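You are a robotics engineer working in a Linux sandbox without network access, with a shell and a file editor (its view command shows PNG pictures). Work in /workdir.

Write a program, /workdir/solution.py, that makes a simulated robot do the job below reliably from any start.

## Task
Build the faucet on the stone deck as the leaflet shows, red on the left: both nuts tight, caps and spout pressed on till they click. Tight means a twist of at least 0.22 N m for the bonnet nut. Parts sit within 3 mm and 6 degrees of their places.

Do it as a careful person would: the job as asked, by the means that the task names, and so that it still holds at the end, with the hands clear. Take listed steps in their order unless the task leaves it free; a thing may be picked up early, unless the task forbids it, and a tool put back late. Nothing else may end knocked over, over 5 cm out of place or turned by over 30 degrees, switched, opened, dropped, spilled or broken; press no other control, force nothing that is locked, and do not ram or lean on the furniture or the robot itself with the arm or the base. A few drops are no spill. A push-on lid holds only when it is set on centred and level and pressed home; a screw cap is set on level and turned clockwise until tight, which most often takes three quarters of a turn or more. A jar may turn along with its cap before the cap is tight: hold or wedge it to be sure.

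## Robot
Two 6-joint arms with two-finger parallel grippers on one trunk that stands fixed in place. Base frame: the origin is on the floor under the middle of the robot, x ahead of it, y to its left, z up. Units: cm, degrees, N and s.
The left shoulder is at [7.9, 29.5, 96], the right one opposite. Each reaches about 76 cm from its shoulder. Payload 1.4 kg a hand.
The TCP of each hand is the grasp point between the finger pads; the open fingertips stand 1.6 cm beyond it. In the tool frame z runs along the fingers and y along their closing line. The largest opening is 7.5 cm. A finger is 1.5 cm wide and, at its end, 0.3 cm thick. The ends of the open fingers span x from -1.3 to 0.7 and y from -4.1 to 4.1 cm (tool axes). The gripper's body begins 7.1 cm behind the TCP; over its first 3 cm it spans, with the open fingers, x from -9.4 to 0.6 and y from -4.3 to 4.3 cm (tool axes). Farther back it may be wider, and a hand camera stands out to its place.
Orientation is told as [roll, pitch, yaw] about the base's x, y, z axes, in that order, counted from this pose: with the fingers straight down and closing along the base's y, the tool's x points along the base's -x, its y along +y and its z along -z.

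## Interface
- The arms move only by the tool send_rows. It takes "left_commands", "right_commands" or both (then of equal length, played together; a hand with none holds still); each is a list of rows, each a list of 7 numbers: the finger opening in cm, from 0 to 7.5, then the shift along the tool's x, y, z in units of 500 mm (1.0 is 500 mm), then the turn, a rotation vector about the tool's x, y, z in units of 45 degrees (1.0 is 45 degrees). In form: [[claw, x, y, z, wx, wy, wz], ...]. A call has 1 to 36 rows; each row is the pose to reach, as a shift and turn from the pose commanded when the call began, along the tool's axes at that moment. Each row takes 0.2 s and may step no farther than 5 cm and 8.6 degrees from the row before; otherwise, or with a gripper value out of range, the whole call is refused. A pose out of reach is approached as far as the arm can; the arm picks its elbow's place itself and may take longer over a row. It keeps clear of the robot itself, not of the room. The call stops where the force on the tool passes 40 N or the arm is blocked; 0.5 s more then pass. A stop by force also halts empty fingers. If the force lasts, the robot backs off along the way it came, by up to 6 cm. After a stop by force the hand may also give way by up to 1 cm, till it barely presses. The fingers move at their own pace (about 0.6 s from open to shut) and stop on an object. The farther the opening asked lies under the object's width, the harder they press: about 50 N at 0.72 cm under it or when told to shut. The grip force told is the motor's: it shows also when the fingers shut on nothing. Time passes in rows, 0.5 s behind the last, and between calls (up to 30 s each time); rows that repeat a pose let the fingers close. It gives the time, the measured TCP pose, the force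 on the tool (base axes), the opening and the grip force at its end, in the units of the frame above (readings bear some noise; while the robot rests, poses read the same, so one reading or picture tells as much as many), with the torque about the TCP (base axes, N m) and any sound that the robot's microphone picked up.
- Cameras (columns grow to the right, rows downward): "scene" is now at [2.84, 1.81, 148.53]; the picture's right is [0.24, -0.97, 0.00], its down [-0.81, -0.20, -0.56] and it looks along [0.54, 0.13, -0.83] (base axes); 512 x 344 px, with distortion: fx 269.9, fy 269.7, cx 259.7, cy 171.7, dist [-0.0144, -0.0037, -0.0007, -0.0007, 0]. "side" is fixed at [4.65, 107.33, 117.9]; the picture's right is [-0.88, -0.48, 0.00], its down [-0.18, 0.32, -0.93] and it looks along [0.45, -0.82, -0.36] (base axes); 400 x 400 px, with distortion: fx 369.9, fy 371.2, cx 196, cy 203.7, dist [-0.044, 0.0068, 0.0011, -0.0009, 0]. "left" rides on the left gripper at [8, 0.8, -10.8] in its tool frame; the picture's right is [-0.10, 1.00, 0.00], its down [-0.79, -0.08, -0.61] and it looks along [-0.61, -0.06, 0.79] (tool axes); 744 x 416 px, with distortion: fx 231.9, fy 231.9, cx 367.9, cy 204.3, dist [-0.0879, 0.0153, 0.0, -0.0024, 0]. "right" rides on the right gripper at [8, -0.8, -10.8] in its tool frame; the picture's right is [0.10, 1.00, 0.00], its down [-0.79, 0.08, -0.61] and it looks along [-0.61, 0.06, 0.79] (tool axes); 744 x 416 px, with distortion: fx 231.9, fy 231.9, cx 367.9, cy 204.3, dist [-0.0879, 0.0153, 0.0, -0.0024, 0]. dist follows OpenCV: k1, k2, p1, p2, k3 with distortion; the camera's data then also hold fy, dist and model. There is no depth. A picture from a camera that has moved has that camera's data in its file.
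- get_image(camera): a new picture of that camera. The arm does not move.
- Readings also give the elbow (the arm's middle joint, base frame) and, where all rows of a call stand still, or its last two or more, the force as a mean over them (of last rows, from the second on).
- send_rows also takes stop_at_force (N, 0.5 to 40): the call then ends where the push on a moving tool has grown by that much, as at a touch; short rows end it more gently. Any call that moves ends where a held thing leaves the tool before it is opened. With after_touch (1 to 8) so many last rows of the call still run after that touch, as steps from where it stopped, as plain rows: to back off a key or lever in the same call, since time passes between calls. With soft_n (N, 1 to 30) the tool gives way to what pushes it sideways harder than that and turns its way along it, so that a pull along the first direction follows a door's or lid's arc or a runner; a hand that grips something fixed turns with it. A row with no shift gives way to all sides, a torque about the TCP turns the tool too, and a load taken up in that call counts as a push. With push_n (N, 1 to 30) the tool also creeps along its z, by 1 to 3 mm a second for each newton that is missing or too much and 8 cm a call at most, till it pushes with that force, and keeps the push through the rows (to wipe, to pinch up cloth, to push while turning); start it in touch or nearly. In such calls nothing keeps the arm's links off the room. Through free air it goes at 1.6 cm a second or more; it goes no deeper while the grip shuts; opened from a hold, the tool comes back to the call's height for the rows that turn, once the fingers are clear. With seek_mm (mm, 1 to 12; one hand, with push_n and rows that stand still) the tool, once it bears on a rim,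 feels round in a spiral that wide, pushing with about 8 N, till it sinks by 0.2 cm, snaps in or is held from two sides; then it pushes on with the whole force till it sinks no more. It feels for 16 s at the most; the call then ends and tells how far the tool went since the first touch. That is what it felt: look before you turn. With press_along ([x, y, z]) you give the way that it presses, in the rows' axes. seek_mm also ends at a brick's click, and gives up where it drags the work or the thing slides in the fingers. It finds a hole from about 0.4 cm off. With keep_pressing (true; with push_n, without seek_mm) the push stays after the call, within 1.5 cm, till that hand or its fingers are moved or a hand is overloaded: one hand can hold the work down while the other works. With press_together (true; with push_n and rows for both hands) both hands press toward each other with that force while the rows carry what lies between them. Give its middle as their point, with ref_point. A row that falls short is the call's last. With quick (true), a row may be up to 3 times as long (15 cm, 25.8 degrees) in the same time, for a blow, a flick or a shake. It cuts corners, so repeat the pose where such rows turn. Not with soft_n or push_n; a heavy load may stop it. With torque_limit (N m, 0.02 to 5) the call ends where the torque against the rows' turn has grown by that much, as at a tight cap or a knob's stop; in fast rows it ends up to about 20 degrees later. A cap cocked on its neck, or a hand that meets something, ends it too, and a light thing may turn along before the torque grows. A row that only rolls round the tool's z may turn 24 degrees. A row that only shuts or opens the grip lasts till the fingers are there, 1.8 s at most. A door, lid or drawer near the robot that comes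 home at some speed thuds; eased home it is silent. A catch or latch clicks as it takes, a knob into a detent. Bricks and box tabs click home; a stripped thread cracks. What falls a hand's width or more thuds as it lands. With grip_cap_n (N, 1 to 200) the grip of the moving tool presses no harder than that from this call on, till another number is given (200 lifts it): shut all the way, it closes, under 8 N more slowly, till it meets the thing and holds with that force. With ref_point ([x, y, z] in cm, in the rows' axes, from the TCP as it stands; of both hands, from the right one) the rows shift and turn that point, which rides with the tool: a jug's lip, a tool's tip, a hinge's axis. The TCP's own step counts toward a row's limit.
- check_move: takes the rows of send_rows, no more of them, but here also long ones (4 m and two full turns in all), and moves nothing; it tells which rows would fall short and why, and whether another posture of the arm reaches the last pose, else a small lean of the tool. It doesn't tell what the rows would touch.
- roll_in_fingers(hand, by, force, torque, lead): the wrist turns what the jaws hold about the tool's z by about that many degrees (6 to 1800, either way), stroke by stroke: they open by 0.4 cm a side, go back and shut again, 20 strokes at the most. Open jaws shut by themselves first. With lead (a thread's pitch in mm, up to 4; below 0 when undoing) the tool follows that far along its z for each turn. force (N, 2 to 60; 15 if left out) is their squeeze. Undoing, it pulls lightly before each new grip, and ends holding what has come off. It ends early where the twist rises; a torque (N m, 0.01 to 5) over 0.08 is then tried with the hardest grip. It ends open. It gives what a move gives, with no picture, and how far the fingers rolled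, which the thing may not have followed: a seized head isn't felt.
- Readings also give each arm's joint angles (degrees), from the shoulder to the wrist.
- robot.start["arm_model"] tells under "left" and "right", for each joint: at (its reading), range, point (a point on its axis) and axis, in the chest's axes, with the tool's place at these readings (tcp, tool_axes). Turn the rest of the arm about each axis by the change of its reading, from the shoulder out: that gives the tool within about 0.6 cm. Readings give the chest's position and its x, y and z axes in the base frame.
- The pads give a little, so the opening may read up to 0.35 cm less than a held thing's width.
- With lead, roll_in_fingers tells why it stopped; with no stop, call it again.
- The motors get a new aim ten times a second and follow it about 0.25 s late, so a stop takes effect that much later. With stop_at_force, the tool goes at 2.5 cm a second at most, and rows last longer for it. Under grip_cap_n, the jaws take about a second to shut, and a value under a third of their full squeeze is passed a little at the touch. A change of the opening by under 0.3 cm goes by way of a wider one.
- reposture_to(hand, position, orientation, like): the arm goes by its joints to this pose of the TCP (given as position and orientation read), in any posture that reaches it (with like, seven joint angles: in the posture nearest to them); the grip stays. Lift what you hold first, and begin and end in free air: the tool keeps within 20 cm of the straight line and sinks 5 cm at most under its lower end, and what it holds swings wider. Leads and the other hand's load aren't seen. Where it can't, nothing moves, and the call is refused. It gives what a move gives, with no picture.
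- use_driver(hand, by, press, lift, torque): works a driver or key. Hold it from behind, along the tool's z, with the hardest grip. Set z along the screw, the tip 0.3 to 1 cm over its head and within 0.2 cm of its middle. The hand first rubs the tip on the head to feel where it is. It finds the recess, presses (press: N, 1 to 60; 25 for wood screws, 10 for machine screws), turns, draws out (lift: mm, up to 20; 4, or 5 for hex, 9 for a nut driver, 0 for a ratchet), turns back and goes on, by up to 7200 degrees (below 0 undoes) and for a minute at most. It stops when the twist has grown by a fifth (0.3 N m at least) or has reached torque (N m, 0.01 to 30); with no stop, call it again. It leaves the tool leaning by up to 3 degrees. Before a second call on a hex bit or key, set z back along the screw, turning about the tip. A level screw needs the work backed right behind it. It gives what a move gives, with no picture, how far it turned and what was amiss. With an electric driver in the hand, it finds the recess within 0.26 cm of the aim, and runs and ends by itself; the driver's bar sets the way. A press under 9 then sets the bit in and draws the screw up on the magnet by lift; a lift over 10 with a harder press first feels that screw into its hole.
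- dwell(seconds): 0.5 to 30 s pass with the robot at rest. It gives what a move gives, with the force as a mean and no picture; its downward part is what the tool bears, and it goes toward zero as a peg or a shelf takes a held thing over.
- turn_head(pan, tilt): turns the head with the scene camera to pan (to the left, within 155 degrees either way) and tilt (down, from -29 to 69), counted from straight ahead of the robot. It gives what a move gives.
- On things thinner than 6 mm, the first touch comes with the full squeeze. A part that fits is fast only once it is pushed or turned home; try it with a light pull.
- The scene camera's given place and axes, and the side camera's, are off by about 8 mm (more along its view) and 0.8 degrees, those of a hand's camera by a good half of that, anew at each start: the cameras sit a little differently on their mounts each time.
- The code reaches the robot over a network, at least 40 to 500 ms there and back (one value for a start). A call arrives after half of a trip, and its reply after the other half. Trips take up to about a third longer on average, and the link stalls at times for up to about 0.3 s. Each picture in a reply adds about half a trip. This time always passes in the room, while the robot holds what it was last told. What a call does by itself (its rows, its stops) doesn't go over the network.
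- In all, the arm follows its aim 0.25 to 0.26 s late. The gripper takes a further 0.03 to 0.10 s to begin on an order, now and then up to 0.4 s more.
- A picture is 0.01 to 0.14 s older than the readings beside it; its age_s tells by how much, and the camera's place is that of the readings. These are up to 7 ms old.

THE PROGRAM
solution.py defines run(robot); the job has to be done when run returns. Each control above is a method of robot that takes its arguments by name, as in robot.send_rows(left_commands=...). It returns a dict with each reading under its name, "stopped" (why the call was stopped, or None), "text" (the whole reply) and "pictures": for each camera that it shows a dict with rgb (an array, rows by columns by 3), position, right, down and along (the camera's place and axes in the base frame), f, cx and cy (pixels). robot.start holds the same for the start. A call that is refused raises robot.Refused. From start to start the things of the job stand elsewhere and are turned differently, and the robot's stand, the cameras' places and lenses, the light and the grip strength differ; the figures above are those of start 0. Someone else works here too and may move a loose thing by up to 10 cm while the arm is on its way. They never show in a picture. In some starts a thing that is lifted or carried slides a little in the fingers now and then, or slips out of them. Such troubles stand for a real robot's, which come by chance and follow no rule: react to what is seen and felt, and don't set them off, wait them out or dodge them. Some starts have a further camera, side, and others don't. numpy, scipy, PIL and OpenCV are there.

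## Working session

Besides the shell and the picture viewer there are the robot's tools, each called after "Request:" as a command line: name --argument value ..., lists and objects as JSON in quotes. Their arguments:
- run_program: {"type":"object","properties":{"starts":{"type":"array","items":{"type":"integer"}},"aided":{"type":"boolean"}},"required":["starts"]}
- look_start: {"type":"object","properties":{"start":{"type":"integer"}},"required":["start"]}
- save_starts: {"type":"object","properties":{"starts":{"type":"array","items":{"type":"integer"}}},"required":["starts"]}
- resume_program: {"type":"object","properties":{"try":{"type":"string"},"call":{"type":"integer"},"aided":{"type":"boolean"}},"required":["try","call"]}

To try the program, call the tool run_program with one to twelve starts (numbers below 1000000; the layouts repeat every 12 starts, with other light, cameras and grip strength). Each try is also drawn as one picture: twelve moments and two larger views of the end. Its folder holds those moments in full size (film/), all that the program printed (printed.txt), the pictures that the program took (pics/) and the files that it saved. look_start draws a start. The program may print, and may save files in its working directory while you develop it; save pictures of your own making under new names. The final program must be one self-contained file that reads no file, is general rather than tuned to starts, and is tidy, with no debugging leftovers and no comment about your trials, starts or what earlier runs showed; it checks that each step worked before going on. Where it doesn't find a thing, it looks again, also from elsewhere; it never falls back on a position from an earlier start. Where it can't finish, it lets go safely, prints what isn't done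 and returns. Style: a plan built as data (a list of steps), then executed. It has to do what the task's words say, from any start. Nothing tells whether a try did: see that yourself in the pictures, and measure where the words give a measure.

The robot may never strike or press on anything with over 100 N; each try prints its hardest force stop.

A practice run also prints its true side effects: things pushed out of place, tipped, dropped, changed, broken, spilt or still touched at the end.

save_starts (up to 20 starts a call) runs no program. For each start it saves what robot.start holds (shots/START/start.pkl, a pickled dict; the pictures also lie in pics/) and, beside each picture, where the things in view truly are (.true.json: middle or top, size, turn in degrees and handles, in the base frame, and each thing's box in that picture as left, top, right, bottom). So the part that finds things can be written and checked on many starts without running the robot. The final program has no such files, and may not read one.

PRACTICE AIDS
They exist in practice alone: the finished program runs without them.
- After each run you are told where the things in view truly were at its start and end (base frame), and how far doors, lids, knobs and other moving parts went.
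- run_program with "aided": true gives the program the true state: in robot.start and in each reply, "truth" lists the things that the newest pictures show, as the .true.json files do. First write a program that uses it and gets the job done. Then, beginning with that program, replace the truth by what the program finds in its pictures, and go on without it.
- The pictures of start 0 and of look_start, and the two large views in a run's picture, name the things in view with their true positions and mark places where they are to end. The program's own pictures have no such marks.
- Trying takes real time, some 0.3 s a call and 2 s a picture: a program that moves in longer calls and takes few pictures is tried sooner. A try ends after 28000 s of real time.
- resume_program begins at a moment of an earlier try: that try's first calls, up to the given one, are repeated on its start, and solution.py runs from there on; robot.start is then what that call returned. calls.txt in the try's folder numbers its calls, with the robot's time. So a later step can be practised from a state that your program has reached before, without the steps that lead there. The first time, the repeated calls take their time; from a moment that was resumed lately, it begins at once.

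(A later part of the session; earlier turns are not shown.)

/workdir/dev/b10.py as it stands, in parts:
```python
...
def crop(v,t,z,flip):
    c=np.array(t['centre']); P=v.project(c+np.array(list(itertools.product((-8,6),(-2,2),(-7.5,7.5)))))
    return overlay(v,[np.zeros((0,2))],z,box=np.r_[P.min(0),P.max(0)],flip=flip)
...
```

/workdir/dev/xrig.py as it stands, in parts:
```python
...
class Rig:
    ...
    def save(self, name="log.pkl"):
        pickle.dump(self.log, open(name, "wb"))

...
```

Request:
run_program --starts '[84,85,86,87,88,89,90,91,92,93,94,95]'

```text
start 84: the program ran to its end; ended at 1172 s after 668 calls; force stops 0; side effects: none; picture: runs/037_start84/film.png
truly, at the start (base frame, cm): faucet deck middle [57.0, 27.3, 80.2], turned -91.0 degrees; red cartridge middle [39.1, 35.2, 77.9], turned -78.0 degrees; tall handle base middle [34.8, 20.5, 76.3], turned -80.0 degrees; cross handle middle [35.1, 43.1, 75.3], turned -15.0 degrees; blue cartridge middle [51.3, -7.4, 78.3], turned 149.0 degrees; tall handle base middle [44.5, 20.8, 76.3], turned -56.0 degrees; cross handle middle [40.8, 3.6, 75.5], turned -77.0 degrees; spout gasket middle [60.0, 63.5, 75.5], turned -90.0 degrees; low spout base middle [50.0, 62.6, 75.4], turned -67.0 degrees; lift rod middle [45.5, -12.5, 79.1], turned -90.0 degrees; bonnet nut middle [52.5, 49.9, 75.3], turned 167.0 degrees; red index cap middle [40.4, 67.5, 75.1], turned -108.0 degrees; bonnet nut middle [53.5, 0.0, 75.3], turned -90.0 degrees; blue index cap middle [37.9, -15.4, 75.1], turned 168.0 degrees; gooseneck spout middle [57.3, -12.0, 81.4], turned -90.0 degrees; white rod cap middle [49.6, -22.3, 75.1], turned 43.0 degrees
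truly, at the end (base frame, cm): faucet deck middle [57.1, 27.3, 80.2], turned -91.0 degrees; red cartridge middle [56.3, 37.5, 84.5], turned -81.0 degrees; tall handle base middle [55.9, 17.1, 82.9], turned -101.0 degrees; cross handle middle [56.4, 37.5, 86.5], turned -91.0 degrees; blue cartridge middle [55.9, 17.2, 84.5], turned 169.0 degrees; tall handle base middle [56.4, 37.5, 82.9], turned -33.0 degrees; cross handle middle [55.9, 17.2, 86.5], turned -91.0 degrees; spout gasket middle [56.1, 27.3, 80.8], turned -122.0 degrees; low spout base middle [56.2, 27.3, 82.1], turned -105.0 degrees; lift rod middle [60.9, 27.3, 85.3], turned -41.0 degrees; bonnet nut middle [56.3, 37.5, 82.7], turned 97.0 degrees; red index cap middle [56.3, 37.5, 88.4], turned 170.0 degrees; bonnet nut middle [55.8, 17.2, 82.7], turned -94.0 degrees; blue index cap middle [55.9, 17.2, 88.4], turned -132.0 degrees; gooseneck spout middle [52.0, 27.3, 90.3], turned -90.0 degrees; white rod cap middle [60.9, 27.3, 90.1], turned 88.0 degrees
The faucet is built.

start 85: the program ran to its end; ended at 1703 s after 787 calls; force stops 0; side effects: none; picture: runs/037_start85/film.png
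truly, at the start (base frame, cm): faucet deck middle [61.8, 14.6, 80.2], turned -91.0 degrees; red cartridge middle [49.0, 19.3, 77.9], turned -17.0 degrees; tall handle base middle [45.8, 32.9, 76.3], turned -19.0 degrees; cross handle middle [49.2, 44.5, 75.5], turned -125.0 degrees; blue cartridge middle [47.7, 3.7, 77.9], turned -67.0 degrees; tall handle base middle [76.0, -6.3, 76.3], turned 151.0 degrees; cross handle middle [41.4, 19.1, 75.1], turned -104.0 degrees; spout gasket middle [63.6, 56.0, 75.5], turned -91.0 degrees; low spout base middle [41.6, 59.6, 75.4], turned 157.0 degrees; lift rod middle [50.5, -22.5, 79.1], turned -90.0 degrees; bonnet nut middle [56.9, 44.6, 75.3], turned -91.0 degrees; red index cap middle [54.3, 60.1, 75.1], turned 142.0 degrees; bonnet nut middle [52.6, -12.7, 75.3], turned -31.0 degrees; blue index cap middle [44.6, -21.9, 75.1], turned 35.0 degrees; gooseneck spout middle [62.3, -22.0, 81.4], turned -90.0 degrees; white rod cap middle [43.5, -37.3, 75.1], turned -94.0 degrees
truly, at the end (base frame, cm): faucet deck middle [61.9, 14.6, 80.2], turned -91.0 degrees; red cartridge middle [61.0, 24.8, 84.5], turned -11.0 degrees; tall handle base middle [61.1, 24.7, 82.9], turned -32.0 degrees; cross handle middle [61.0, 24.8, 86.5], turned 179.0 degrees; blue cartridge middle [60.7, 4.4, 84.5], turned -55.0 degrees; tall handle base middle [60.8, 4.4, 82.9], turned 165.0 degrees; cross handle middle [60.8, 4.3, 86.5], turned -92.0 degrees; spout gasket middle [60.9, 14.5, 80.8], turned -134.0 degrees; low spout base middle [60.9, 14.5, 82.1], turned 84.0 degrees; lift rod middle [65.6, 14.5, 85.3], turned -51.0 degrees; bonnet nut middle [61.0, 24.7, 82.7], turned -110.0 degrees; red index cap middle [61.0, 24.8,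 88.4], turned 49.0 degrees; bonnet nut middle [60.7, 4.4, 82.7], turned -24.0 degrees; blue index cap middle [60.7, 4.4, 88.4], turned 65.0 degrees; gooseneck spout middle [56.7, 14.5, 90.3], turned -89.0 degrees; white rod cap middle [65.6, 14.5, 90.1], turned -17.0 degrees
draw_near tall base cold: the right arm would be stretched too far
fit bonnet nut hot: the bonnet nut slipped out of the fingers
fit tall base cold: the tall base is out of reach
The faucet is built.

start 86: the program ran to its end; ended at 1516 s after 710 calls; force stops 0; side effects: none; picture: runs/037_start86/film.png
truly, at the start (base frame, cm): faucet deck middle [55.0, 16.0, 80.2], turned -90.0 degrees; red cartridge middle [64.7, 32.2, 77.9], turned 164.0 degrees; tall handle base middle [41.6, 47.8, 76.7], turned 19.0 degrees; cross handle middle [41.5, 33.6, 75.1], turned -163.0 degrees; blue cartridge middle [44.5, 15.2, 77.9], turned -170.0 degrees; tall handle base middle [46.3, -10.0, 76.7], turned -90.0 degrees; cross handle middle [36.1, -8.5, 75.5], turned -56.0 degrees; spout gasket middle [59.2, 57.0, 75.5], turned -90.0 degrees; low spout base middle [47.2, 60.2, 75.4], turned 38.0 degrees; lift rod middle [45.5, -22.5, 79.1], turned -90.0 degrees; bonnet nut middle [54.1, 46.2, 75.3], turned 8.0 degrees; red index cap middle [40.8, 59.1, 75.1], turned 105.0 degrees; bonnet nut middle [46.4, -16.6, 75.3], turned -34.0 degrees; blue index cap middle [31.3, -18.3, 74.8], turned 2.0 degrees; gooseneck spout middle [57.3, -22.0, 81.4], turned -90.0 degrees; white rod cap middle [35.2, -23.7, 75.5], turned -110.0 degrees
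truly, at the end (base frame, cm): faucet deck middle [55.0, 16.0, 80.2], turned -90.0 degrees; red cartridge middle [54.0, 26.1, 84.5], turned 141.0 degrees; tall handle base middle [54.1, 26.1, 82.9], turned -10.0 degrees; cross handle middle [54.1, 26.1, 86.5], turned -180.0 degrees; blue cartridge middle [54.1, 5.9, 84.5], turned 178.0 degrees; tall handle base middle [54.1, 5.8, 82.9], turned -67.0 degrees; cross handle middle [54.1, 5.8, 86.5], turned -2.0 degrees; spout gasket middle [54.1, 15.9, 80.8], turned -130.0 degrees; low spout base middle [54.1, 16.0, 82.1], turned -40.0 degrees; lift rod middle [58.8, 16.0, 85.3], turned -48.0 degrees; bonnet nut middle [54.0, 26.1, 82.7], turned -35.0 degrees; red index cap middle [54.0, 26.1, 88.4], turned 54.0 degrees; bonnet nut middle [54.0, 5.8, 82.7], turned -14.0 degrees; blue index cap middle [54.1, 5.9, 88.4], turned 16.0 degrees; gooseneck spout middle [49.9, 16.0, 90.3], turned -91.0 degrees; white rod cap middle [58.8, 16.0, 90.1], turned -61.0 degrees
fit tall base cold: the tall base slipped out of the fingers
fit cross handle hot: the cross handle does not come up with the hand
The faucet is built.

start 87: the program ran to its end; ended at 1206 s after 677 calls; force stops 0; side effects: none; picture: runs/037_start87/film.png
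truly, at the start (base frame, cm): faucet deck middle [55.0, 26.0, 80.2], turned -90.0 degrees; red cartridge middle [66.1, 25.4, 77.9], turned 153.0 degrees; tall handle base middle [40.5, 29.5, 76.3], turned 157.0 degrees; cross handle middle [38.4, 59.4, 75.5], turned 149.0 degrees; blue cartridge middle [59.8, -23.1, 77.9], turned 97.0 degrees; tall handle base middle [37.3, 11.4, 76.3], turned 6.0 degrees; cross handle middle [40.8, -26.4, 75.1], turned 37.0 degrees; spout gasket middle [60.0, 63.5, 75.5], turned -90.0 degrees; low spout base middle [43.7, 72.9, 75.1], turned -53.0 degrees; lift rod middle [45.5, -12.5, 79.1], turned -90.0 degrees; bonnet nut middle [49.1, 55.9, 75.3], turned -131.0 degrees; red index cap middle [35.4, 68.4, 75.1], turned 150.0 degrees; bonnet nut middle [56.9, -4.1, 75.3], turned 95.0 degrees; blue index cap middle [46.7, -8.0, 75.1], turned 152.0 degrees; gooseneck spout middle [57.3, -12.0, 81.4], turned -90.0 degrees; white rod cap middle [35.1, -11.5, 75.5], turned -132.0 degrees
truly, at the end (base frame, cm): faucet deck middle [55.0, 26.0, 80.2], turned -90.0 degrees; red cartridge middle [54.0, 36.2, 84.5], turned 149.0 degrees; tall handle base middle [54.1, 36.1, 82.9], turned 167.0 degrees; cross handle middle [54.0, 36.1, 86.5], turned 91.0 degrees; blue cartridge middle [54.1, 15.8, 84.5], turned 153.0 degrees; tall handle base middle [54.1, 15.8, 82.9], turned 25.0 degrees; cross handle middle [54.1, 15.8, 86.5], turned 89.0 degrees; spout gasket middle [54.1, 26.0, 80.8], turned -130.0 degrees; low spout base middle [54.1, 26.0, 82.1], turned -123.0 degrees; lift rod middle [58.9, 26.0, 85.3], turned -39.0 degrees; bonnet nut middle [54.1, 36.1, 82.7], turned -172.0 degrees; red index cap middle [54.0, 36.2, 88.4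], turned 114.0 degrees; bonnet nut middle [54.0, 15.8, 82.7], turned 93.0 degrees; blue index cap middle [54.1, 15.8, 88.4], turned 180.0 degrees; gooseneck spout middle [49.9, 26.0, 90.3], turned -90.0 degrees; white rod cap middle [58.9, 26.0, 90.1], turned -50.0 degrees
The faucet is built.

start 88: the program ran to its end; ended at 1273 s after 701 calls; force stops 0; side effects: none; picture: runs/037_start88/film.png
truly, at the start (base frame, cm): faucet deck middle [56.3, 16.8, 80.2], turned -87.0 degrees; red cartridge middle [70.3, 50.3, 77.9], turned 102.0 degrees; tall handle base middle [42.0, 17.8, 76.3], turned -28.0 degrees; cross handle middle [40.9, 55.2, 75.5], turned 148.0 degrees; blue cartridge middle [70.1, -15.1, 77.9], turned -106.0 degrees; tall handle base middle [32.9, 28.9, 76.3], turned 19.0 degrees; cross handle middle [37.0, 2.3, 75.1], turned -60.0 degrees; spout gasket middle [60.0, 53.5, 75.5], turned -90.0 degrees; low spout base middle [51.9, 56.7, 75.4], turned 141.0 degrees; lift rod middle [45.5, -22.5, 79.1], turned -90.0 degrees; bonnet nut middle [53.1, 46.9, 75.3], turned 126.0 degrees; red index cap middle [40.9, 64.0, 74.8], turned 173.0 degrees; bonnet nut middle [52.2, -16.5, 75.3], turned -135.0 degrees; blue index cap middle [38.5, -18.7, 75.1], turned -90.0 degrees; gooseneck spout middle [57.3, -22.0, 81.4], turned -90.0 degrees; white rod cap middle [34.4, -32.3, 75.1], turned 163.0 degrees
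truly, at the end (base frame, cm): faucet deck middle [56.3, 16.8, 80.2], turned -87.0 degrees; red cartridge middle [54.9, 26.9, 84.5], turned 67.0 degrees; tall handle base middle [55.9, 6.6, 82.9], turned -38.0 degrees; cross handle middle [54.9, 26.9, 86.5], turned 93.0 degrees; blue cartridge middle [55.8, 6.6, 84.5], turned -76.0 degrees; tall handle base middle [54.8, 26.9, 82.9], turned -6.0 degrees; cross handle middle [55.9, 6.7, 86.5], turned 2.0 degrees; spout gasket middle [55.3, 16.8, 80.8], turned -118.0 degrees; low spout base middle [55.4, 16.8, 82.1], turned 66.0 degrees; lift rod middle [60.2, 17.0, 85.3], turned -53.0 degrees; bonnet nut middle [54.8, 26.9, 82.7], turned 89.0 degrees; red index cap middle [54.9, 26.9, 88.4], turned 123.0 degrees; bonnet nut middle [55.8, 6.6, 82.7], turned -135.0 degrees; blue index cap middle [55.8, 6.6, 88.4], turned -59.0 degrees; gooseneck spout middle [51.2, 16.6, 90.3], turned -87.0 degrees; white rod cap middle [60.2, 17.0, 90.1], turned -146.0 degrees
The faucet is built.

start 89: the program ran to its end; ended at 1387 s after 739 calls; force stops 0; side effects: none; picture: runs/037_start89/film.png
truly, at the start (base frame, cm): faucet deck middle [50.6, 24.7, 80.2], turned 150.0 degrees; red cartridge middle [63.8, 45.8, 78.3], turned 90.0 degrees; tall handle base middle [46.3, 47.0, 76.7], turned -90.0 degrees; cross handle middle [37.9, 60.1, 75.5], turned -6.0 degrees; blue cartridge middle [64.2, 6.6, 77.9], turned 84.0 degrees; tall handle base middle [39.5, -27.9, 76.3], turned -72.0 degrees; cross handle middle [43.6, -0.7, 75.5], turned -9.0 degrees; spout gasket middle [60.0, 58.5, 75.5], turned -90.0 degrees; low spout base middle [48.6, 58.1, 75.4], turned -61.0 degrees; lift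 rod middle [45.8, -15.9, 79.1], turned -91.0 degrees; bonnet nut middle [54.4, 48.2, 75.3], turned -62.0 degrees; red index cap middle [50.4, 71.9, 74.8], turned 149.0 degrees; bonnet nut middle [56.8, -0.9, 75.3], turned 99.0 degrees; blue index cap middle [42.7, -10.8, 75.1], turned -179.0 degrees; gooseneck spout middle [57.6, -15.6, 81.4], turned -91.0 degrees; white rod cap middle [31.8, -12.4, 75.1], turned 110.0 degrees
truly, at the end (base frame, cm): faucet deck middle [50.6, 24.7, 80.2], turned 150.0 degrees; red cartridge middle [60.0, 20.5, 84.5], turned 66.0 degrees; tall handle base middle [42.3, 30.7, 82.9], turned -112.0 degrees; cross handle middle [42.2, 30.7, 86.5], turned -30.0 degrees; blue cartridge middle [42.3, 30.6, 84.5], turned 80.0 degrees; tall handle base middle [60.0, 20.5, 82.9], turned -31.0 degrees; cross handle middle [60.1, 20.5, 86.5], turned 60.0 degrees; spout gasket middle [51.2, 25.6, 80.8], turned -73.0 degrees; low spout base middle [51.2, 25.6, 82.1], turned -76.0 degrees; lift rod middle [48.9, 21.4, 85.4], turned -49.0 degrees; bonnet nut middle [42.3, 30.6, 82.7], turned -145.0 degrees; red index cap middle [60.0, 20.5, 88.4], turned 83.0 degrees; bonnet nut middle [60.0, 20.5, 82.7], turned 124.0 degrees; blue index cap middle [42.3, 30.6, 88.4], turned -133.0 degrees; gooseneck spout middle [53.2, 29.1, 90.3], turned 150.0 degrees; white rod cap middle [49.1, 21.3, 90.1], turned 157.0 degrees
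fit bonnet nut cold: the bonnet nut is not where it was
press_home lift rod guide: the lift rod does not go home
The faucet is built.

start 90: the program ran to its end; ended at 1428 s after 670 calls; force stops 0; side effects: none; picture: runs/037_start90/film.png
truly, at the start (base frame, cm): faucet deck middle [53.8, 8.1, 80.2], turned -92.0 degrees; red cartridge middle [32.0, 48.6, 78.3], turned 73.0 degrees; tall handle base middle [33.1, 17.4, 76.3], turned 135.0 degrees; cross handle middle [58.2, 30.8, 75.6], turned -152.0 degrees; blue cartridge middle [58.0, -24.6, 78.3], turned 41.0 degrees; tall handle base middle [34.3, -19.7, 76.7], turned -10.0 degrees; cross handle middle [33.4, 6.3, 75.1], turned -66.0 degrees; spout gasket middle [55.0, 43.5, 75.5], turned -90.0 degrees; low spout base middle [40.3, 45.6, 75.4], turned 10.0 degrees; lift rod middle [40.9, -32.4, 79.1], turned -91.0 degrees; bonnet nut middle [45.0, 37.0, 75.3], turned 37.0 degrees; red index cap middle [39.1, 55.3, 74.8], turned -152.0 degrees; bonnet nut middle [51.2, -22.3, 75.3], turned -138.0 degrees; blue index cap middle [44.8, -26.2, 75.1], turned 102.0 degrees; gooseneck spout middle [52.8, -32.1, 81.4], turned -91.0 degrees; white rod cap middle [47.8, -41.6, 75.1], turned -178.0 degrees
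truly, at the end (base frame, cm): faucet deck middle [53.8, 8.1, 80.2], turned -92.0 degrees; red cartridge middle [53.2, 18.2, 84.5], turned 17.0 degrees; tall handle base middle [53.3, 18.3, 82.9], turned 125.0 degrees; cross handle middle [53.2, 18.2, 86.5], turned -93.0 degrees; blue cartridge middle [52.6, -2.0, 84.5], turned 67.0 degrees; tall handle base middle [52.5, -2.0, 82.9], turned 13.0 degrees; cross handle middle [52.6, -2.0, 86.5], turned -91.0 degrees; spout gasket middle [52.9, 8.1, 80.8], turned -115.0 degrees; low spout base middle [52.9, 8.1, 82.1], turned -46.0 degrees; lift rod middle [57.6, 8.0, 85.3], turned -86.0 degrees; bonnet nut middle [53.2, 18.3, 82.7], turned -2.0 degrees; red index cap middle [53.2, 18.2, 88.4], turned 156.0 degrees; bonnet nut middle [52.5, -2.0, 82.7], turned -136.0 degrees; blue index cap middle [52.6, -2.0, 88.4], turned 133.0 degrees; gooseneck spout middle [48.7, 8.3, 90.3], turned -92.0 degrees; white rod cap middle [57.6, 8.0, 90.1], turned -137.0 degrees
The faucet is built.

start 91: the program ran to its end; ended at 1543 s after 674 calls; force stops 0; side effects: none; picture: runs/037_start91/film.png
truly, at the start (base frame, cm): faucet deck middle [55.9, 13.1, 80.2], turned -92.0 degrees; red cartridge middle [32.6, 27.2, 77.9], turned 116.0 degrees; tall handle base middle [50.1, 46.5, 76.7], turned -13.0 degrees; cross handle middle [43.0, 15.5, 75.1], turned -176.0 degrees; blue cartridge middle [75.9, -16.3, 77.9], turned 42.0 degrees; tall handle base middle [47.7, -41.2, 76.3], turned 93.0 degrees; cross handle middle [34.4, 20.3, 75.1], turned 0.0 degrees; spout gasket middle [59.6, 50.1, 75.5], turned -88.0 degrees; low spout base middle [37.9, 39.7, 75.4], turned -3.0 degrees; lift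 rod middle [44.9, -25.9, 79.1], turned -88.0 degrees; bonnet nut middle [50.9, 37.6, 75.3], turned 69.0 degrees; red index cap middle [38.5, 53.7, 75.1], turned 150.0 degrees; bonnet nut middle [52.4, -13.1, 75.3], turned -88.0 degrees; blue index cap middle [48.7, -19.3, 75.1], turned 117.0 degrees; gooseneck spout middle [56.7, -25.0, 81.4], turned -88.0 degrees; white rod cap middle [34.5, -24.9, 75.5], turned 14.0 degrees
truly, at the end (base frame, cm): faucet deck middle [55.9, 13.1, 80.2], turned -92.0 degrees; red cartridge middle [55.3, 23.3, 84.5], turned 111.0 degrees; tall handle base middle [55.4, 23.3, 82.9], turned -38.0 degrees; cross handle middle [54.5, 3.0, 86.5], turned 178.0 degrees; blue cartridge middle [54.5, 3.0, 84.5], turned 76.0 degrees; tall handle base middle [54.5, 3.0, 82.9], turned 147.0 degrees; cross handle middle [55.3, 23.4, 86.5], turned -2.0 degrees; spout gasket middle [54.9, 13.1, 80.8], turned -118.0 degrees; low spout base middle [55.0, 13.1, 82.1], turned -28.0 degrees; lift rod middle [59.7, 12.9, 85.3], turned -48.0 degrees; bonnet nut middle [55.3, 23.3, 82.7], turned 36.0 degrees; red index cap middle [55.3, 23.3, 88.4], turned 53.0 degrees; bonnet nut middle [54.5, 3.0, 82.7], turned -89.0 degrees; blue index cap middle [54.5, 3.0, 88.4], turned 152.0 degrees; gooseneck spout middle [50.8, 13.3, 90.3], turned -92.0 degrees; white rod cap middle [59.7, 12.9, 90.1], turned 78.0 degrees
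The faucet is built.

start 92: the program ran to its end; ended at 1626 s after 798 calls; force stops 0; side effects: fa finial is still touched; picture: runs/037_start92/film.png
truly, at the start (base frame, cm): faucet deck middle [53.6, 10.4, 80.2], turned -94.0 degrees; red cartridge middle [42.6, 22.4, 77.9], turned 172.0 degrees; tall handle base middle [44.7, 34.0, 76.7], turned -18.0 degrees; cross handle middle [64.5, 39.1, 75.5], turned 160.0 degrees; blue cartridge middle [64.5, 4.4, 77.9], turned -29.0 degrees; tall handle base middle [35.3, -28.1, 76.7], turned 158.0 degrees; cross handle middle [34.7, 2.8, 75.1], turned -162.0 degrees; spout gasket middle [60.0, 48.5, 75.5], turned -90.0 degrees; low spout base middle [40.1, 58.8, 75.1], turned 58.0 degrees; lift rod middle [43.6, -26.9, 79.1], turned -92.0 degrees; bonnet nut middle [56.1, 35.1, 75.3], turned 147.0 degrees; red index cap middle [35.9, 48.2, 75.1], turned -166.0 degrees; bonnet nut middle [53.8, -11.7, 75.3], turned -94.0 degrees; blue index cap middle [44.8, -23.2, 75.1], turned 54.0 degrees; gooseneck spout middle [55.4, -26.7, 81.4], turned -92.0 degrees; white rod cap middle [36.0, -36.9, 75.1], turned -6.0 degrees
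truly, at the end (base frame, cm): faucet deck middle [53.6, 10.4, 80.2], turned -94.0 degrees; red cartridge middle [53.2, 20.6, 84.5], turned 173.0 degrees; tall handle base middle [53.3, 20.6, 82.9], turned -35.0 degrees; cross handle middle [53.2, 20.6, 86.5], turned 176.0 degrees; blue cartridge middle [52.0, 0.3, 84.5], turned -49.0 degrees; tall handle base middle [52.0, 0.3, 82.9], turned -125.0 degrees; cross handle middle [52.0, 0.3, 86.5], turned -95.0 degrees; spout gasket middle [52.5, 10.5, 80.8], turned -119.0 degrees; low spout base middle [52.6, 10.4, 82.1], turned -7.0 degrees; lift rod middle [65.9, 12.5, 74.3], turned -82.0 degrees; red index cap middle [53.2, 20.6, 88.4], turned 173.0 degrees; bonnet nut middle [51.9, 0.3, 82.7], turned -138.0 degrees; blue index cap middle [52.0, 0.3, 88.4], turned 142.0 degrees; gooseneck spout middle [55.4, -26.7, 81.4], turned -92.0 degrees; white rod cap middle [38.2, -4.8, 123.1], turned 1.0 degrees; blue valve tray middle [50.0, 42.9, 74.9], turned -90.0 degrees
fit tall base hot: the tall base slipped out of the fingers
fit lift rod guide: the lift rod does not go on
fit white rod cap guide: the white rod cap does not go on
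fit white rod cap guide: the white rod cap does not go on
fit white rod cap guide: the white rod cap does not go on
fit white rod cap guide: the deck is not where it was
fit white rod cap guide: the white rod cap does not go on
fit white rod cap guide: the white rod cap does not go on
fit white rod cap guide: the white rod cap does not go on
fit white rod cap guide: the white rod cap does not go on
fit white rod cap guide: the white rod cap does not go on
fit white rod cap guide: the right hand has no clear way
fit white rod cap guide: the right hand has no clear way
fit white rod cap guide: the right hand has no clear way
stand_clear: the right hand has no clear way
stand_clear: the right hand has no clear way
stand_clear: the right hand has no clear way
stand_clear: the right arm would be stretched too far
stand_clear: the right arm would be stretched too far
stand_clear: the right arm would be stretched too far
stand_clear: the right arm would be stretched too far
stand_clear: the right arm would be stretched too far
stand_clear: the right arm would be stretched too far
stand_clear: the right arm would be stretched too far
stand_clear: the right arm would be stretched too far
stand_clear: the right arm would be stretched too far
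Not done: fit white rod cap guide; press_home white rod cap guide; fit spout shank; square spout shank; press_home spout shank; inspect; square cross handle hot; square cross handle cold; square spout shank; press_home red index cap hot; press_home blue index cap cold; press_home white rod cap guide; press_home spout shank

start 93: the program ran to its end; ended at 1378 s after 744 calls; force stops 0; side effects: none; picture: runs/037_start93/film.png
truly, at the start (base frame, cm): faucet deck middle [66.1, 6.7, 80.2], turned -85.0 degrees; red cartridge middle [51.5, 15.7, 77.9], turned -14.0 degrees; tall handle base middle [48.7, 7.5, 76.3], turned -118.0 degrees; cross handle middle [47.7, 24.5, 75.1], turned -105.0 degrees; blue cartridge middle [45.3, -29.1, 77.9], turned 76.0 degrees; tall handle base middle [53.4, -44.1, 76.3], turned -72.0 degrees; cross handle middle [45.9, -12.7, 75.2], turned 45.0 degrees; spout gasket middle [69.0, 46.4, 75.5], turned -93.0 degrees; low spout base middle [55.0, 32.9, 75.4], turned -1.0 degrees; lift rod middle [58.0, -32.5, 79.1], turned -89.0 degrees; bonnet nut middle [62.6, 31.6, 75.3], turned 179.0 degrees; red index cap middle [53.5, 44.4, 75.1], turned 43.0 degrees; bonnet nut middle [61.2, -22.7, 75.3], turned 168.0 degrees; blue index cap middle [50.9, -28.9, 75.1], turned -89.0 degrees; gooseneck spout middle [69.8, -31.8, 81.4], turned -89.0 degrees; white rod cap middle [45.6, -44.5, 75.1], turned 151.0 degrees
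truly, at the end (base frame, cm): faucet deck middle [66.3, 6.7, 80.2], turned -85.0 degrees; red cartridge middle [64.5, 16.7, 84.5], turned -2.0 degrees; tall handle base middle [64.4, 16.7, 82.9], turned -104.0 degrees; cross handle middle [64.5, 16.7, 86.5], turned -85.0 degrees; blue cartridge middle [66.1, -3.5, 84.5], turned 126.0 degrees; tall handle base middle [66.2, -3.6, 82.9], turned -30.0 degrees; cross handle middle [66.2, -3.5, 86.5], turned 6.0 degrees; spout gasket middle [65.3, 6.6, 80.8], turned -128.0 degrees; low spout base middle [65.3, 6.5, 82.1], turned -75.0 degrees; lift rod middle [70.1, 7.0, 85.3], turned -51.0 degrees; red index cap middle [64.5, 16.7, 88.4], turned 15.0 degrees; bonnet nut middle [66.1, -3.5, 82.7], turned 157.0 degrees; blue index cap middle [66.1, -3.5, 88.4], turned -65.0 degrees; gooseneck spout middle [61.2, 6.4, 90.3], turned -87.0 degrees; white rod cap middle [70.1, 7.0, 90.1], turned 179.0 degrees
fit bonnet nut hot: the bonnet nut slipped out of the fingers
The faucet is built.

start 94: the program ran to its end; ended at 1269 s after 697 calls; force stops 0; side effects: none; picture: runs/037_start94/film.png
truly, at the start (base frame, cm): faucet deck middle [52.5, 17.6, 80.2], turned -85.0 degrees; red cartridge middle [50.1, 63.2, 77.9], turned 125.0 degrees; tall handle base middle [36.9, 28.0, 76.3], turned 0.0 degrees; cross handle middle [63.6, 45.7, 75.3], turned 30.0 degrees; blue cartridge middle [29.3, -33.2, 77.9], turned -51.0 degrees; tall handle base middle [35.8, 18.8, 76.3], turned 9.0 degrees; cross handle middle [33.1, 5.7, 75.1], turned -53.0 degrees; spout gasket middle [55.0, 53.5, 75.5], turned -90.0 degrees; low spout base middle [39.1, 53.9, 75.4], turned 12.0 degrees; lift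 rod middle [40.5, -22.5, 79.1], turned -90.0 degrees; bonnet nut middle [45.6, 39.4, 75.3], turned -75.0 degrees; red index cap middle [32.3, 63.7, 74.8], turned -54.0 degrees; bonnet nut middle [47.4, -13.1, 75.3], turned -7.0 degrees; blue index cap middle [42.0, -18.9, 75.1], turned 76.0 degrees; gooseneck spout middle [52.3, -22.0, 81.4], turned -90.0 degrees; white rod cap middle [44.1, -32.5, 75.1], turned 162.0 degrees
truly, at the end (base frame, cm): faucet deck middle [52.5, 17.6, 80.2], turned -85.0 degrees; red cartridge middle [50.6, 27.6, 84.5], turned 84.0 degrees; tall handle base middle [50.6, 27.6, 82.9], turned 0.0 degrees; cross handle middle [50.6, 27.7, 86.5], turned 6.0 degrees; blue cartridge middle [52.5, 7.3, 84.5], turned -7.0 degrees; tall handle base middle [52.5, 7.3, 82.9], turned -12.0 degrees; cross handle middle [52.5, 7.3, 86.5], turned 4.0 degrees; spout gasket middle [51.5, 17.5, 80.8], turned -112.0 degrees; low spout base middle [51.6, 17.5, 82.1], turned -25.0 degrees; lift rod middle [56.2, 17.9, 85.3], turned -48.0 degrees; bonnet nut middle [50.5, 27.6, 82.7], turned -163.0 degrees; red index cap middle [50.6, 27.6, 88.4], turned -107.0 degrees; bonnet nut middle [52.4, 7.4, 82.7], turned -2.0 degrees; blue index cap middle [52.5, 7.3, 88.4], turned 115.0 degrees; gooseneck spout middle [47.4, 17.2, 90.3], turned -86.0 degrees; white rod cap middle [56.2, 17.9, 90.1], turned -118.0 degrees
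fit tall base cold: the tall base is not where it was
The faucet is built.

start 95: the program ran to its end; ended at 1490 s after 785 calls; force stops 0; side effects: none; picture: runs/037_start95/film.png
truly, at the start (base frame, cm): faucet deck middle [56.9, 15.2, 80.2], turned -93.0 degrees; red cartridge middle [41.9, 19.5, 77.9], turned -143.0 degrees; tall handle base middle [50.1, 50.8, 76.7], turned 142.0 degrees; cross handle middle [40.0, 30.7, 75.1], turned -29.0 degrees; blue cartridge middle [50.3, -33.2, 77.9], turned -138.0 degrees; tall handle base middle [71.2, 13.6, 76.3], turned -104.0 degrees; cross handle middle [43.2, 11.9, 75.1], turned 92.0 degrees; spout gasket middle [65.0, 53.5, 75.5], turned -90.0 degrees; low spout base middle [77.1, 51.8, 75.1], turned -6.0 degrees; lift rod middle [50.5, -22.5, 79.1], turned -90.0 degrees; bonnet nut middle [61.8, 40.6, 75.3], turned 120.0 degrees; red index cap middle [42.6, 43.7, 75.1], turned -37.0 degrees; bonnet nut middle [59.0, -6.6, 75.3], turned 41.0 degrees; blue index cap middle [52.4, -15.6, 75.1], turned -112.0 degrees; gooseneck spout middle [62.3, -22.0, 81.4], turned -90.0 degrees; white rod cap middle [38.0, -21.7, 75.1], turned 36.0 degrees
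truly, at the end (base frame, cm): faucet deck middle [56.9, 15.2, 80.2], turned -93.0 degrees; red cartridge middle [56.5, 25.4, 84.5], turned -128.0 degrees; tall handle base middle [56.6, 25.4, 82.9], turned 110.0 degrees; cross handle middle [56.5, 25.4, 86.5], turned -4.0 degrees; blue cartridge middle [55.4, 5.2, 84.5], turned -104.0 degrees; tall handle base middle [55.3, 5.1, 82.9], turned -91.0 degrees; cross handle middle [55.4, 5.2, 86.5], turned 86.0 degrees; spout gasket middle [56.0, 15.3, 80.8], turned -127.0 degrees; low spout base middle [56.0, 15.3, 82.1], turned -47.0 degrees; lift rod middle [60.7, 15.0, 85.3], turned -47.0 degrees; red index cap middle [56.5, 25.4, 88.4], turned -61.0 degrees; bonnet nut middle [55.3, 5.1, 82.7], turned 39.0 degrees; blue index cap middle [55.4, 5.2, 88.4], turned -85.0 degrees; gooseneck spout middle [51.8, 15.7, 90.3], turned -96.0 degrees; white rod cap middle [60.7, 15.0, 90.1], turned 27.0 degrees
fit low base shank: the left arm would be stretched too far
fit low base shank: the low base does not go on
fit low base shank: the left hand fell short
fit spout shank: the spout does not come up with the hand
The faucet is built.
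```

```bash
cd /workdir && cmp solution.py /tmp/final_c.py && echo same && ls runs/037_start92 && wc -l solution.py && tail -30 runs/037_start92/printed.txt
```

```text
same
calls.txt
film
film.png
pics
printed.txt
solution.py
2472 solution.py
fit tall base hot: the tall base slipped out of the fingers
fit lift rod guide: the lift rod does not go on
fit white rod cap guide: the white rod cap does not go on
fit white rod cap guide: the white rod cap does not go on
fit white rod cap guide: the white rod cap does not go on
fit white rod cap guide: the deck is not where it was
fit white rod cap guide: the white rod cap does not go on
fit white rod cap guide: the white rod cap does not go on
fit white rod cap guide: the white rod cap does not go on
fit white rod cap guide: the white rod cap does not go on
fit white rod cap guide: the white rod cap does not go on
fit white rod cap guide: the right hand has no clear way
fit white rod cap guide: the right hand has no clear way
fit white rod cap guide: the right hand has no clear way
stand_clear: the right hand has no clear way
stand_clear: the right hand has no clear way
stand_clear: the right hand has no clear way
stand_clear: the right arm would be stretched too far
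stand_clear: the right arm would be stretched too far
stand_clear: the right arm would be stretched too far
stand_clear: the right arm would be stretched too far
stand_clear: the right arm would be stretched too far
stand_clear: the right arm would be stretched too far
stand_clear: the right arm would be stretched too far
stand_clear: the right arm would be stretched too far
stand_clear: the right arm would be stretched too far
Not done: fit white rod cap guide; press_home white rod cap guide; fit spout shank; square spout shank; press_home spout shank; inspect; square cross handle hot; square cross handle cold; square spout shank; press_home red index cap hot; press_home blue index cap cold; press_home white rod cap guide; press_home spout shank
```

View /workdir/runs/037_start92/film.png

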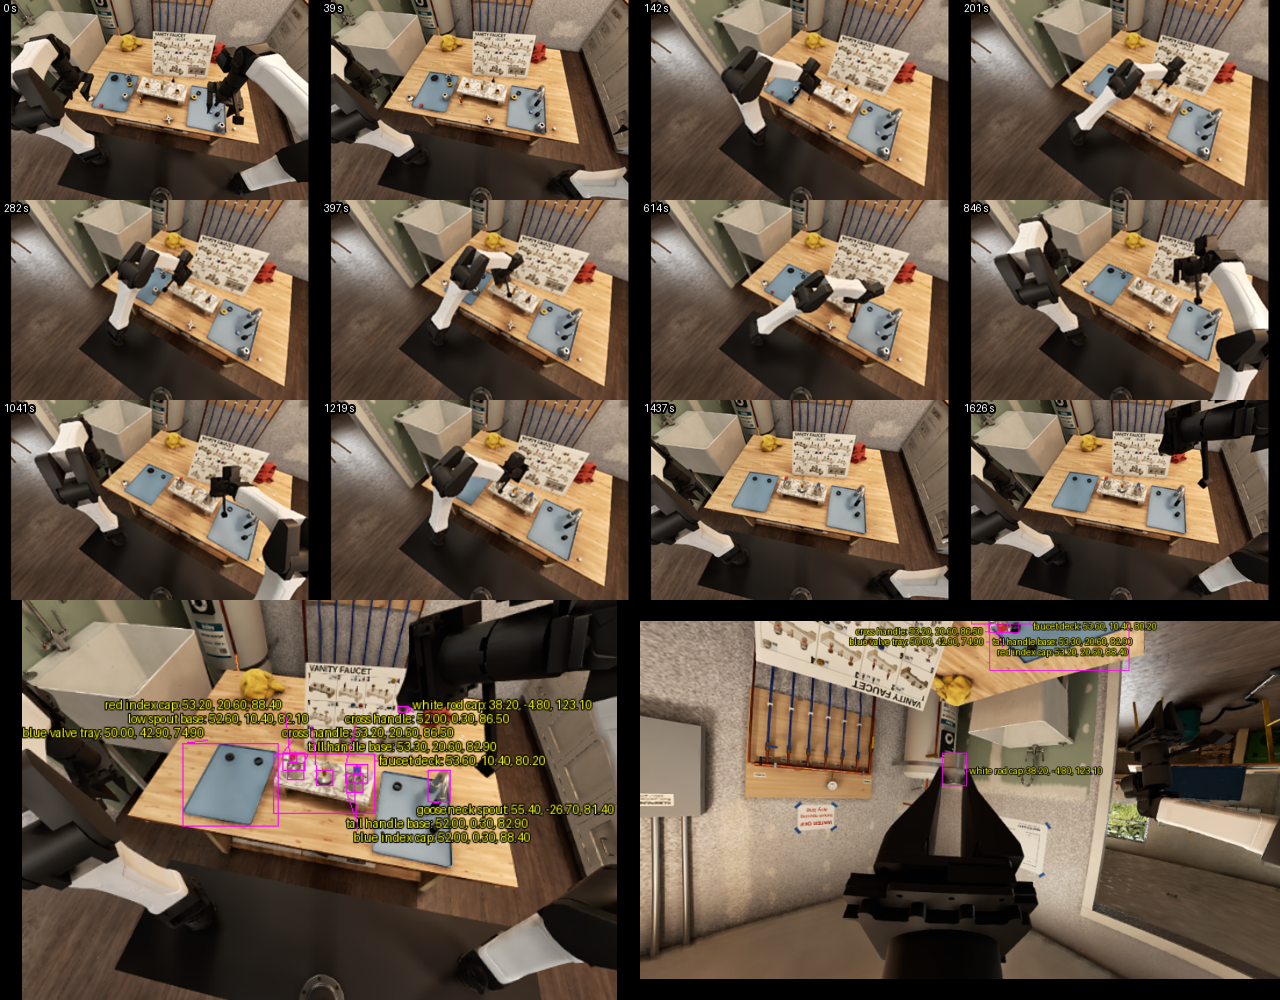

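```bash
cd /workdir/runs/037_start92 && wc -l calls.txt && grep -n -i -E "thud|click|sound" calls.txt | tail -20; ls film; ls pics | wc -l; ls pics | grep png | tail -90 | tr '\n' ' '; awk '{print}' calls.txt | sed -n '1,3p'
```

```text
798 calls.txt
00_0s.png
01_39s.png
02_142s.png
03_201s.png
04_282s.png
05_397s.png
06_614s.png
07_846s.png
08_1041s.png
09_1219s.png
10_1437s.png
11_1626s.png
330
439_left.png 443_left.png 445_left.png 452_left.png 455_left.png 457_left.png 461_left.png 469_left.png 473_left.png 475_left.png 482_left.png 485_left.png 487_left.png 491_left.png 499_left.png 504_right.png 506_right.png 513_right.png 516_right.png 518_right.png 523_right.png 531_right.png 535_left.png 537_left.png 544_left.png 548_left.png 550_left.png 556_left.png 564_left.png 568_left.png 570_left.png 577_left.png 581_left.png 583_left.png 587_left.png 596_left.png 600_left.png 602_left.png 610_left.png 614_left.png 616_left.png 621_left.png 625_left.png 630_left.png 632_right.png 636_right.png 638_left.png 642_left.png 653_left.png 658_right.png 660_right.png 668_right.png 671_right.png 673_right.png 680_right.png 690_right.png 692_right.png 697_right.png 703_right.png 705_right.png 709_right.png 721_right.png 729_right.png 731_right.png 733_right.png 735_right.png 743_right.png 746_right.png 751_scene.png 753_right.png 755_right.png 760_right.png 769_right.png 771_right.png 775_right.png 782_right.png 790_right.png 793_right.png 795_right.png 797_right.png 804_right.png 807_right.png 809_right.png 813_right.png 821_right.png 823_right.png 829_right.png 835_right.png 837_right.png 843_right.png 1 4.3 s send_rows
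2 6.9 s send_rows
3 7.2 s get_image
```

View /workdir/runs/037_start93/film.png

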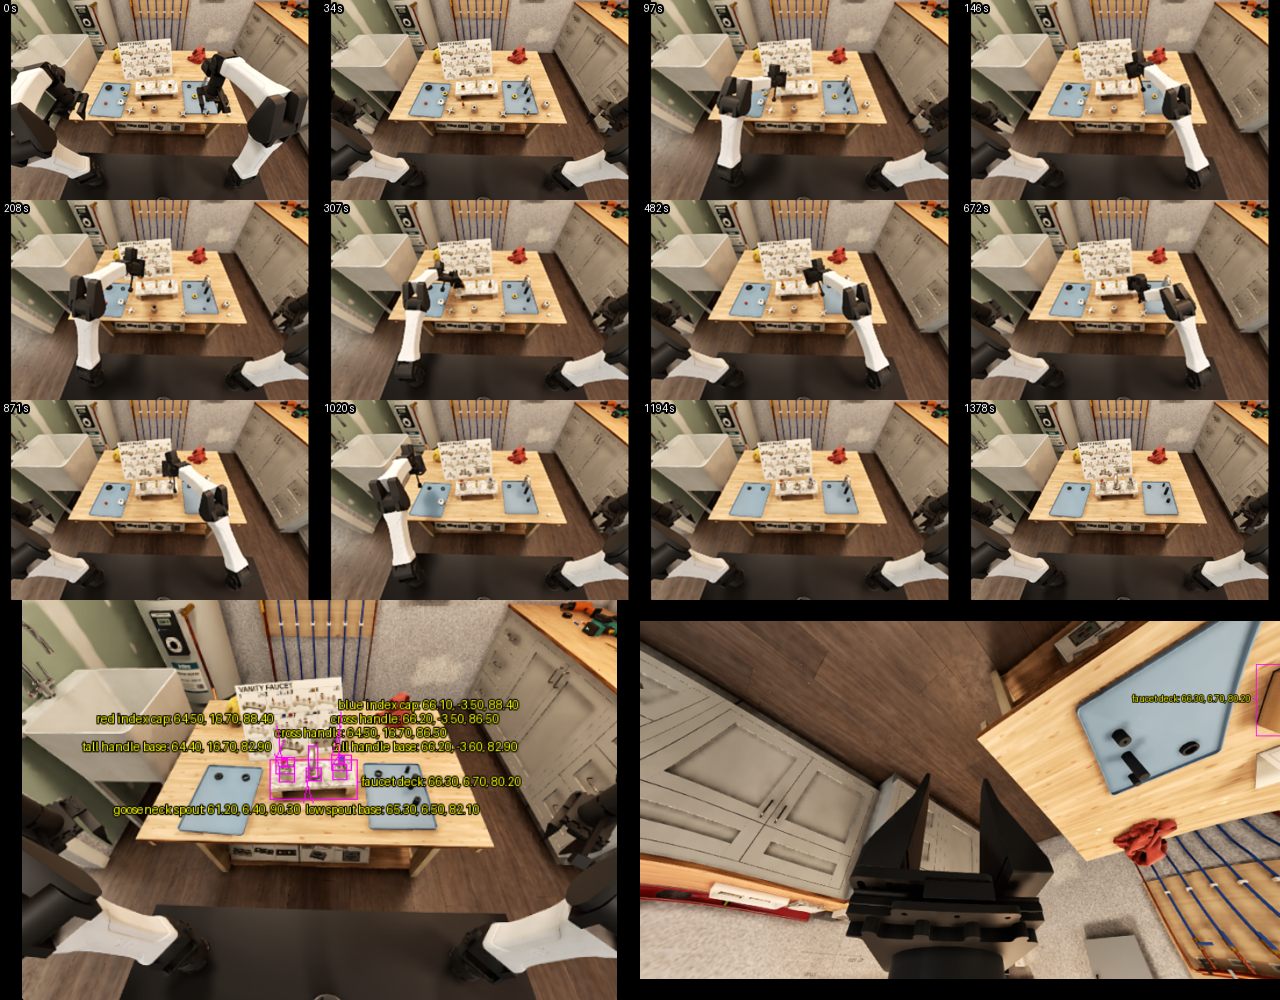

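View /workdir/runs/037_start95/film.png

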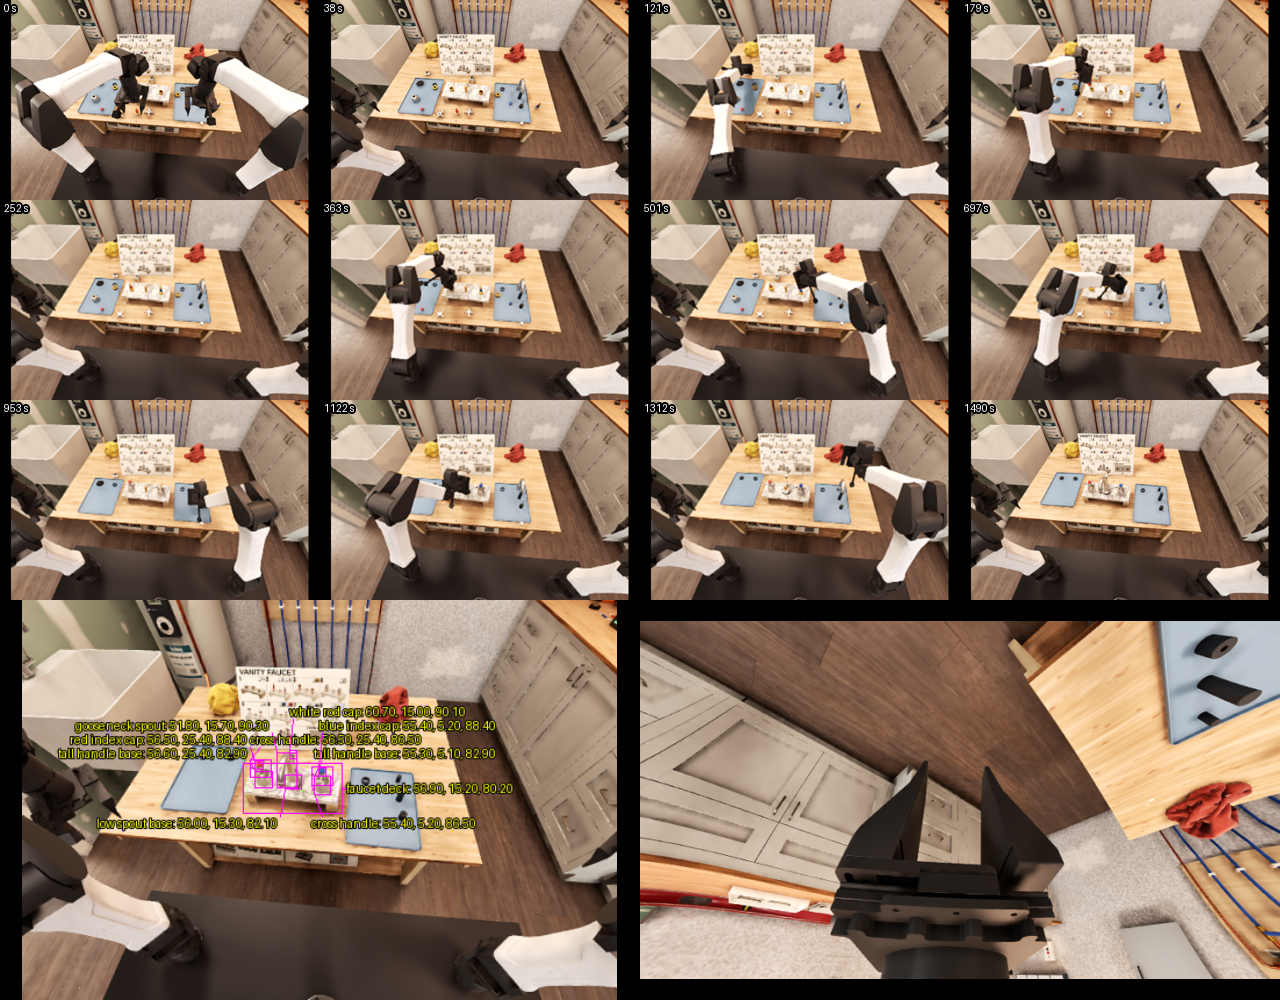

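```bash
cd /workdir/runs/037_start92 && python3 -c "
from PIL import Image, ImageDraw
names=['660','668','671','673','680','690','692','697','703','705','709','721','729','731','733','735','743','746','753','755']
W,H=400,300
im=Image.new('RGB',(W*4,H*5))
for i,n in enumerate(names):
    p=Image.open(f'pics/{n}_right.png').convert('RGB').crop((212,20,532,260)).resize((W,H))
    ImageDraw.Draw(p).text((4,4),n,fill=(255,255,0))
    im.paste(p,((i%4)*W,(i//4)*H))
im.save('/tmp/rod92.png')
"; sed -n '615,700p' calls.txt | cut -c1-120
```

```text
615 1285.7 s send_rows
616 1286.0 s get_image
617 1289.4 s send_rows
618 1297.2 s send_rows
619 1297.5 s get_image
620 1301.1 s send_rows
621 1301.4 s get_image
622 1302.9 s send_rows
623 1304.1 s send_rows
624 1305.3 s send_rows
625 1306.5 s send_rows
626 1307.7 s send_rows
627 1308.9 s send_rows
628 1309.2 s get_image
629 1310.7 s send_rows
630 1311.8 s send_rows
631 1313.0 s send_rows
632 1314.2 s send_rows
633 1315.5 s send_rows
634 1318.3 s send_rows
635 1319.3 s reposture_to
636 1322.7 s send_rows
637 1324.1 s send_rows
638 1324.3 s get_image
639 1327.8 s send_rows
640 1328.1 s get_image
641 1329.6 s send_rows
642 1330.8 s send_rows
643 1332.0 s send_rows
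644 1333.2 s send_rows
645 1333.5 s get_image
646 1335.0 s send_rows
647 1337.8 s send_rows
648 1338.8 s reposture_to
649 1342.0 s send_rows
650 1343.6 s send_rows
651 1343.9 s get_image
652 1347.2 s send_rows
653 1347.4 s get_image
654 1348.9 s send_rows
655 1350.1 s send_rows
656 1351.3 s send_rows
657 1351.6 s get_image
658 1353.1 s send_rows
659 1354.3 s send_rows
660 1355.5 s send_rows
661 1356.7 s send_rows
662 1357.8 s send_rows
663 1360.6 s send_rows
664 1361.6 s reposture_to
665 1364.8 s send_rows
666 1371.7 s send_rows
667 1374.7 s send_rows
668 1374.9 s get_image
669 1377.8 s send_rows
670 1379.8 s send_rows
671 1380.8 s reposture_to
672 1381.9 s send_rows
673 1383.9 s send_rows
674 1385.5 s send_rows
675 1389.3 s send_rows
676 1389.6 s get_image
677 1392.2 s send_rows
678 1392.5 s get_image
679 1398.5 s send_rows
680 1398.7 s get_image
681 1401.6 s send_rows
682 1401.9 s get_image
683 1403.3 s send_rows
684 1404.5 s send_rows
685 1405.7 s send_rows
686 1406.9 s send_rows
687 1408.1 s send_rows
688 1409.3 s send_rows
689 1412.0 s send_rows
690 1412.3 s get_image
691 1415.8 s send_rows
692 1423.5 s send_rows
693 1423.7 s get_image
694 1427.6 s send_rows
695 1435.2 s send_rows
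696 1436.8 s turn_head
697 1437.0 s get_image
698 1445.3 s send_rows
699 1445.6 s get_image
700 1448.9 s send_rows
```

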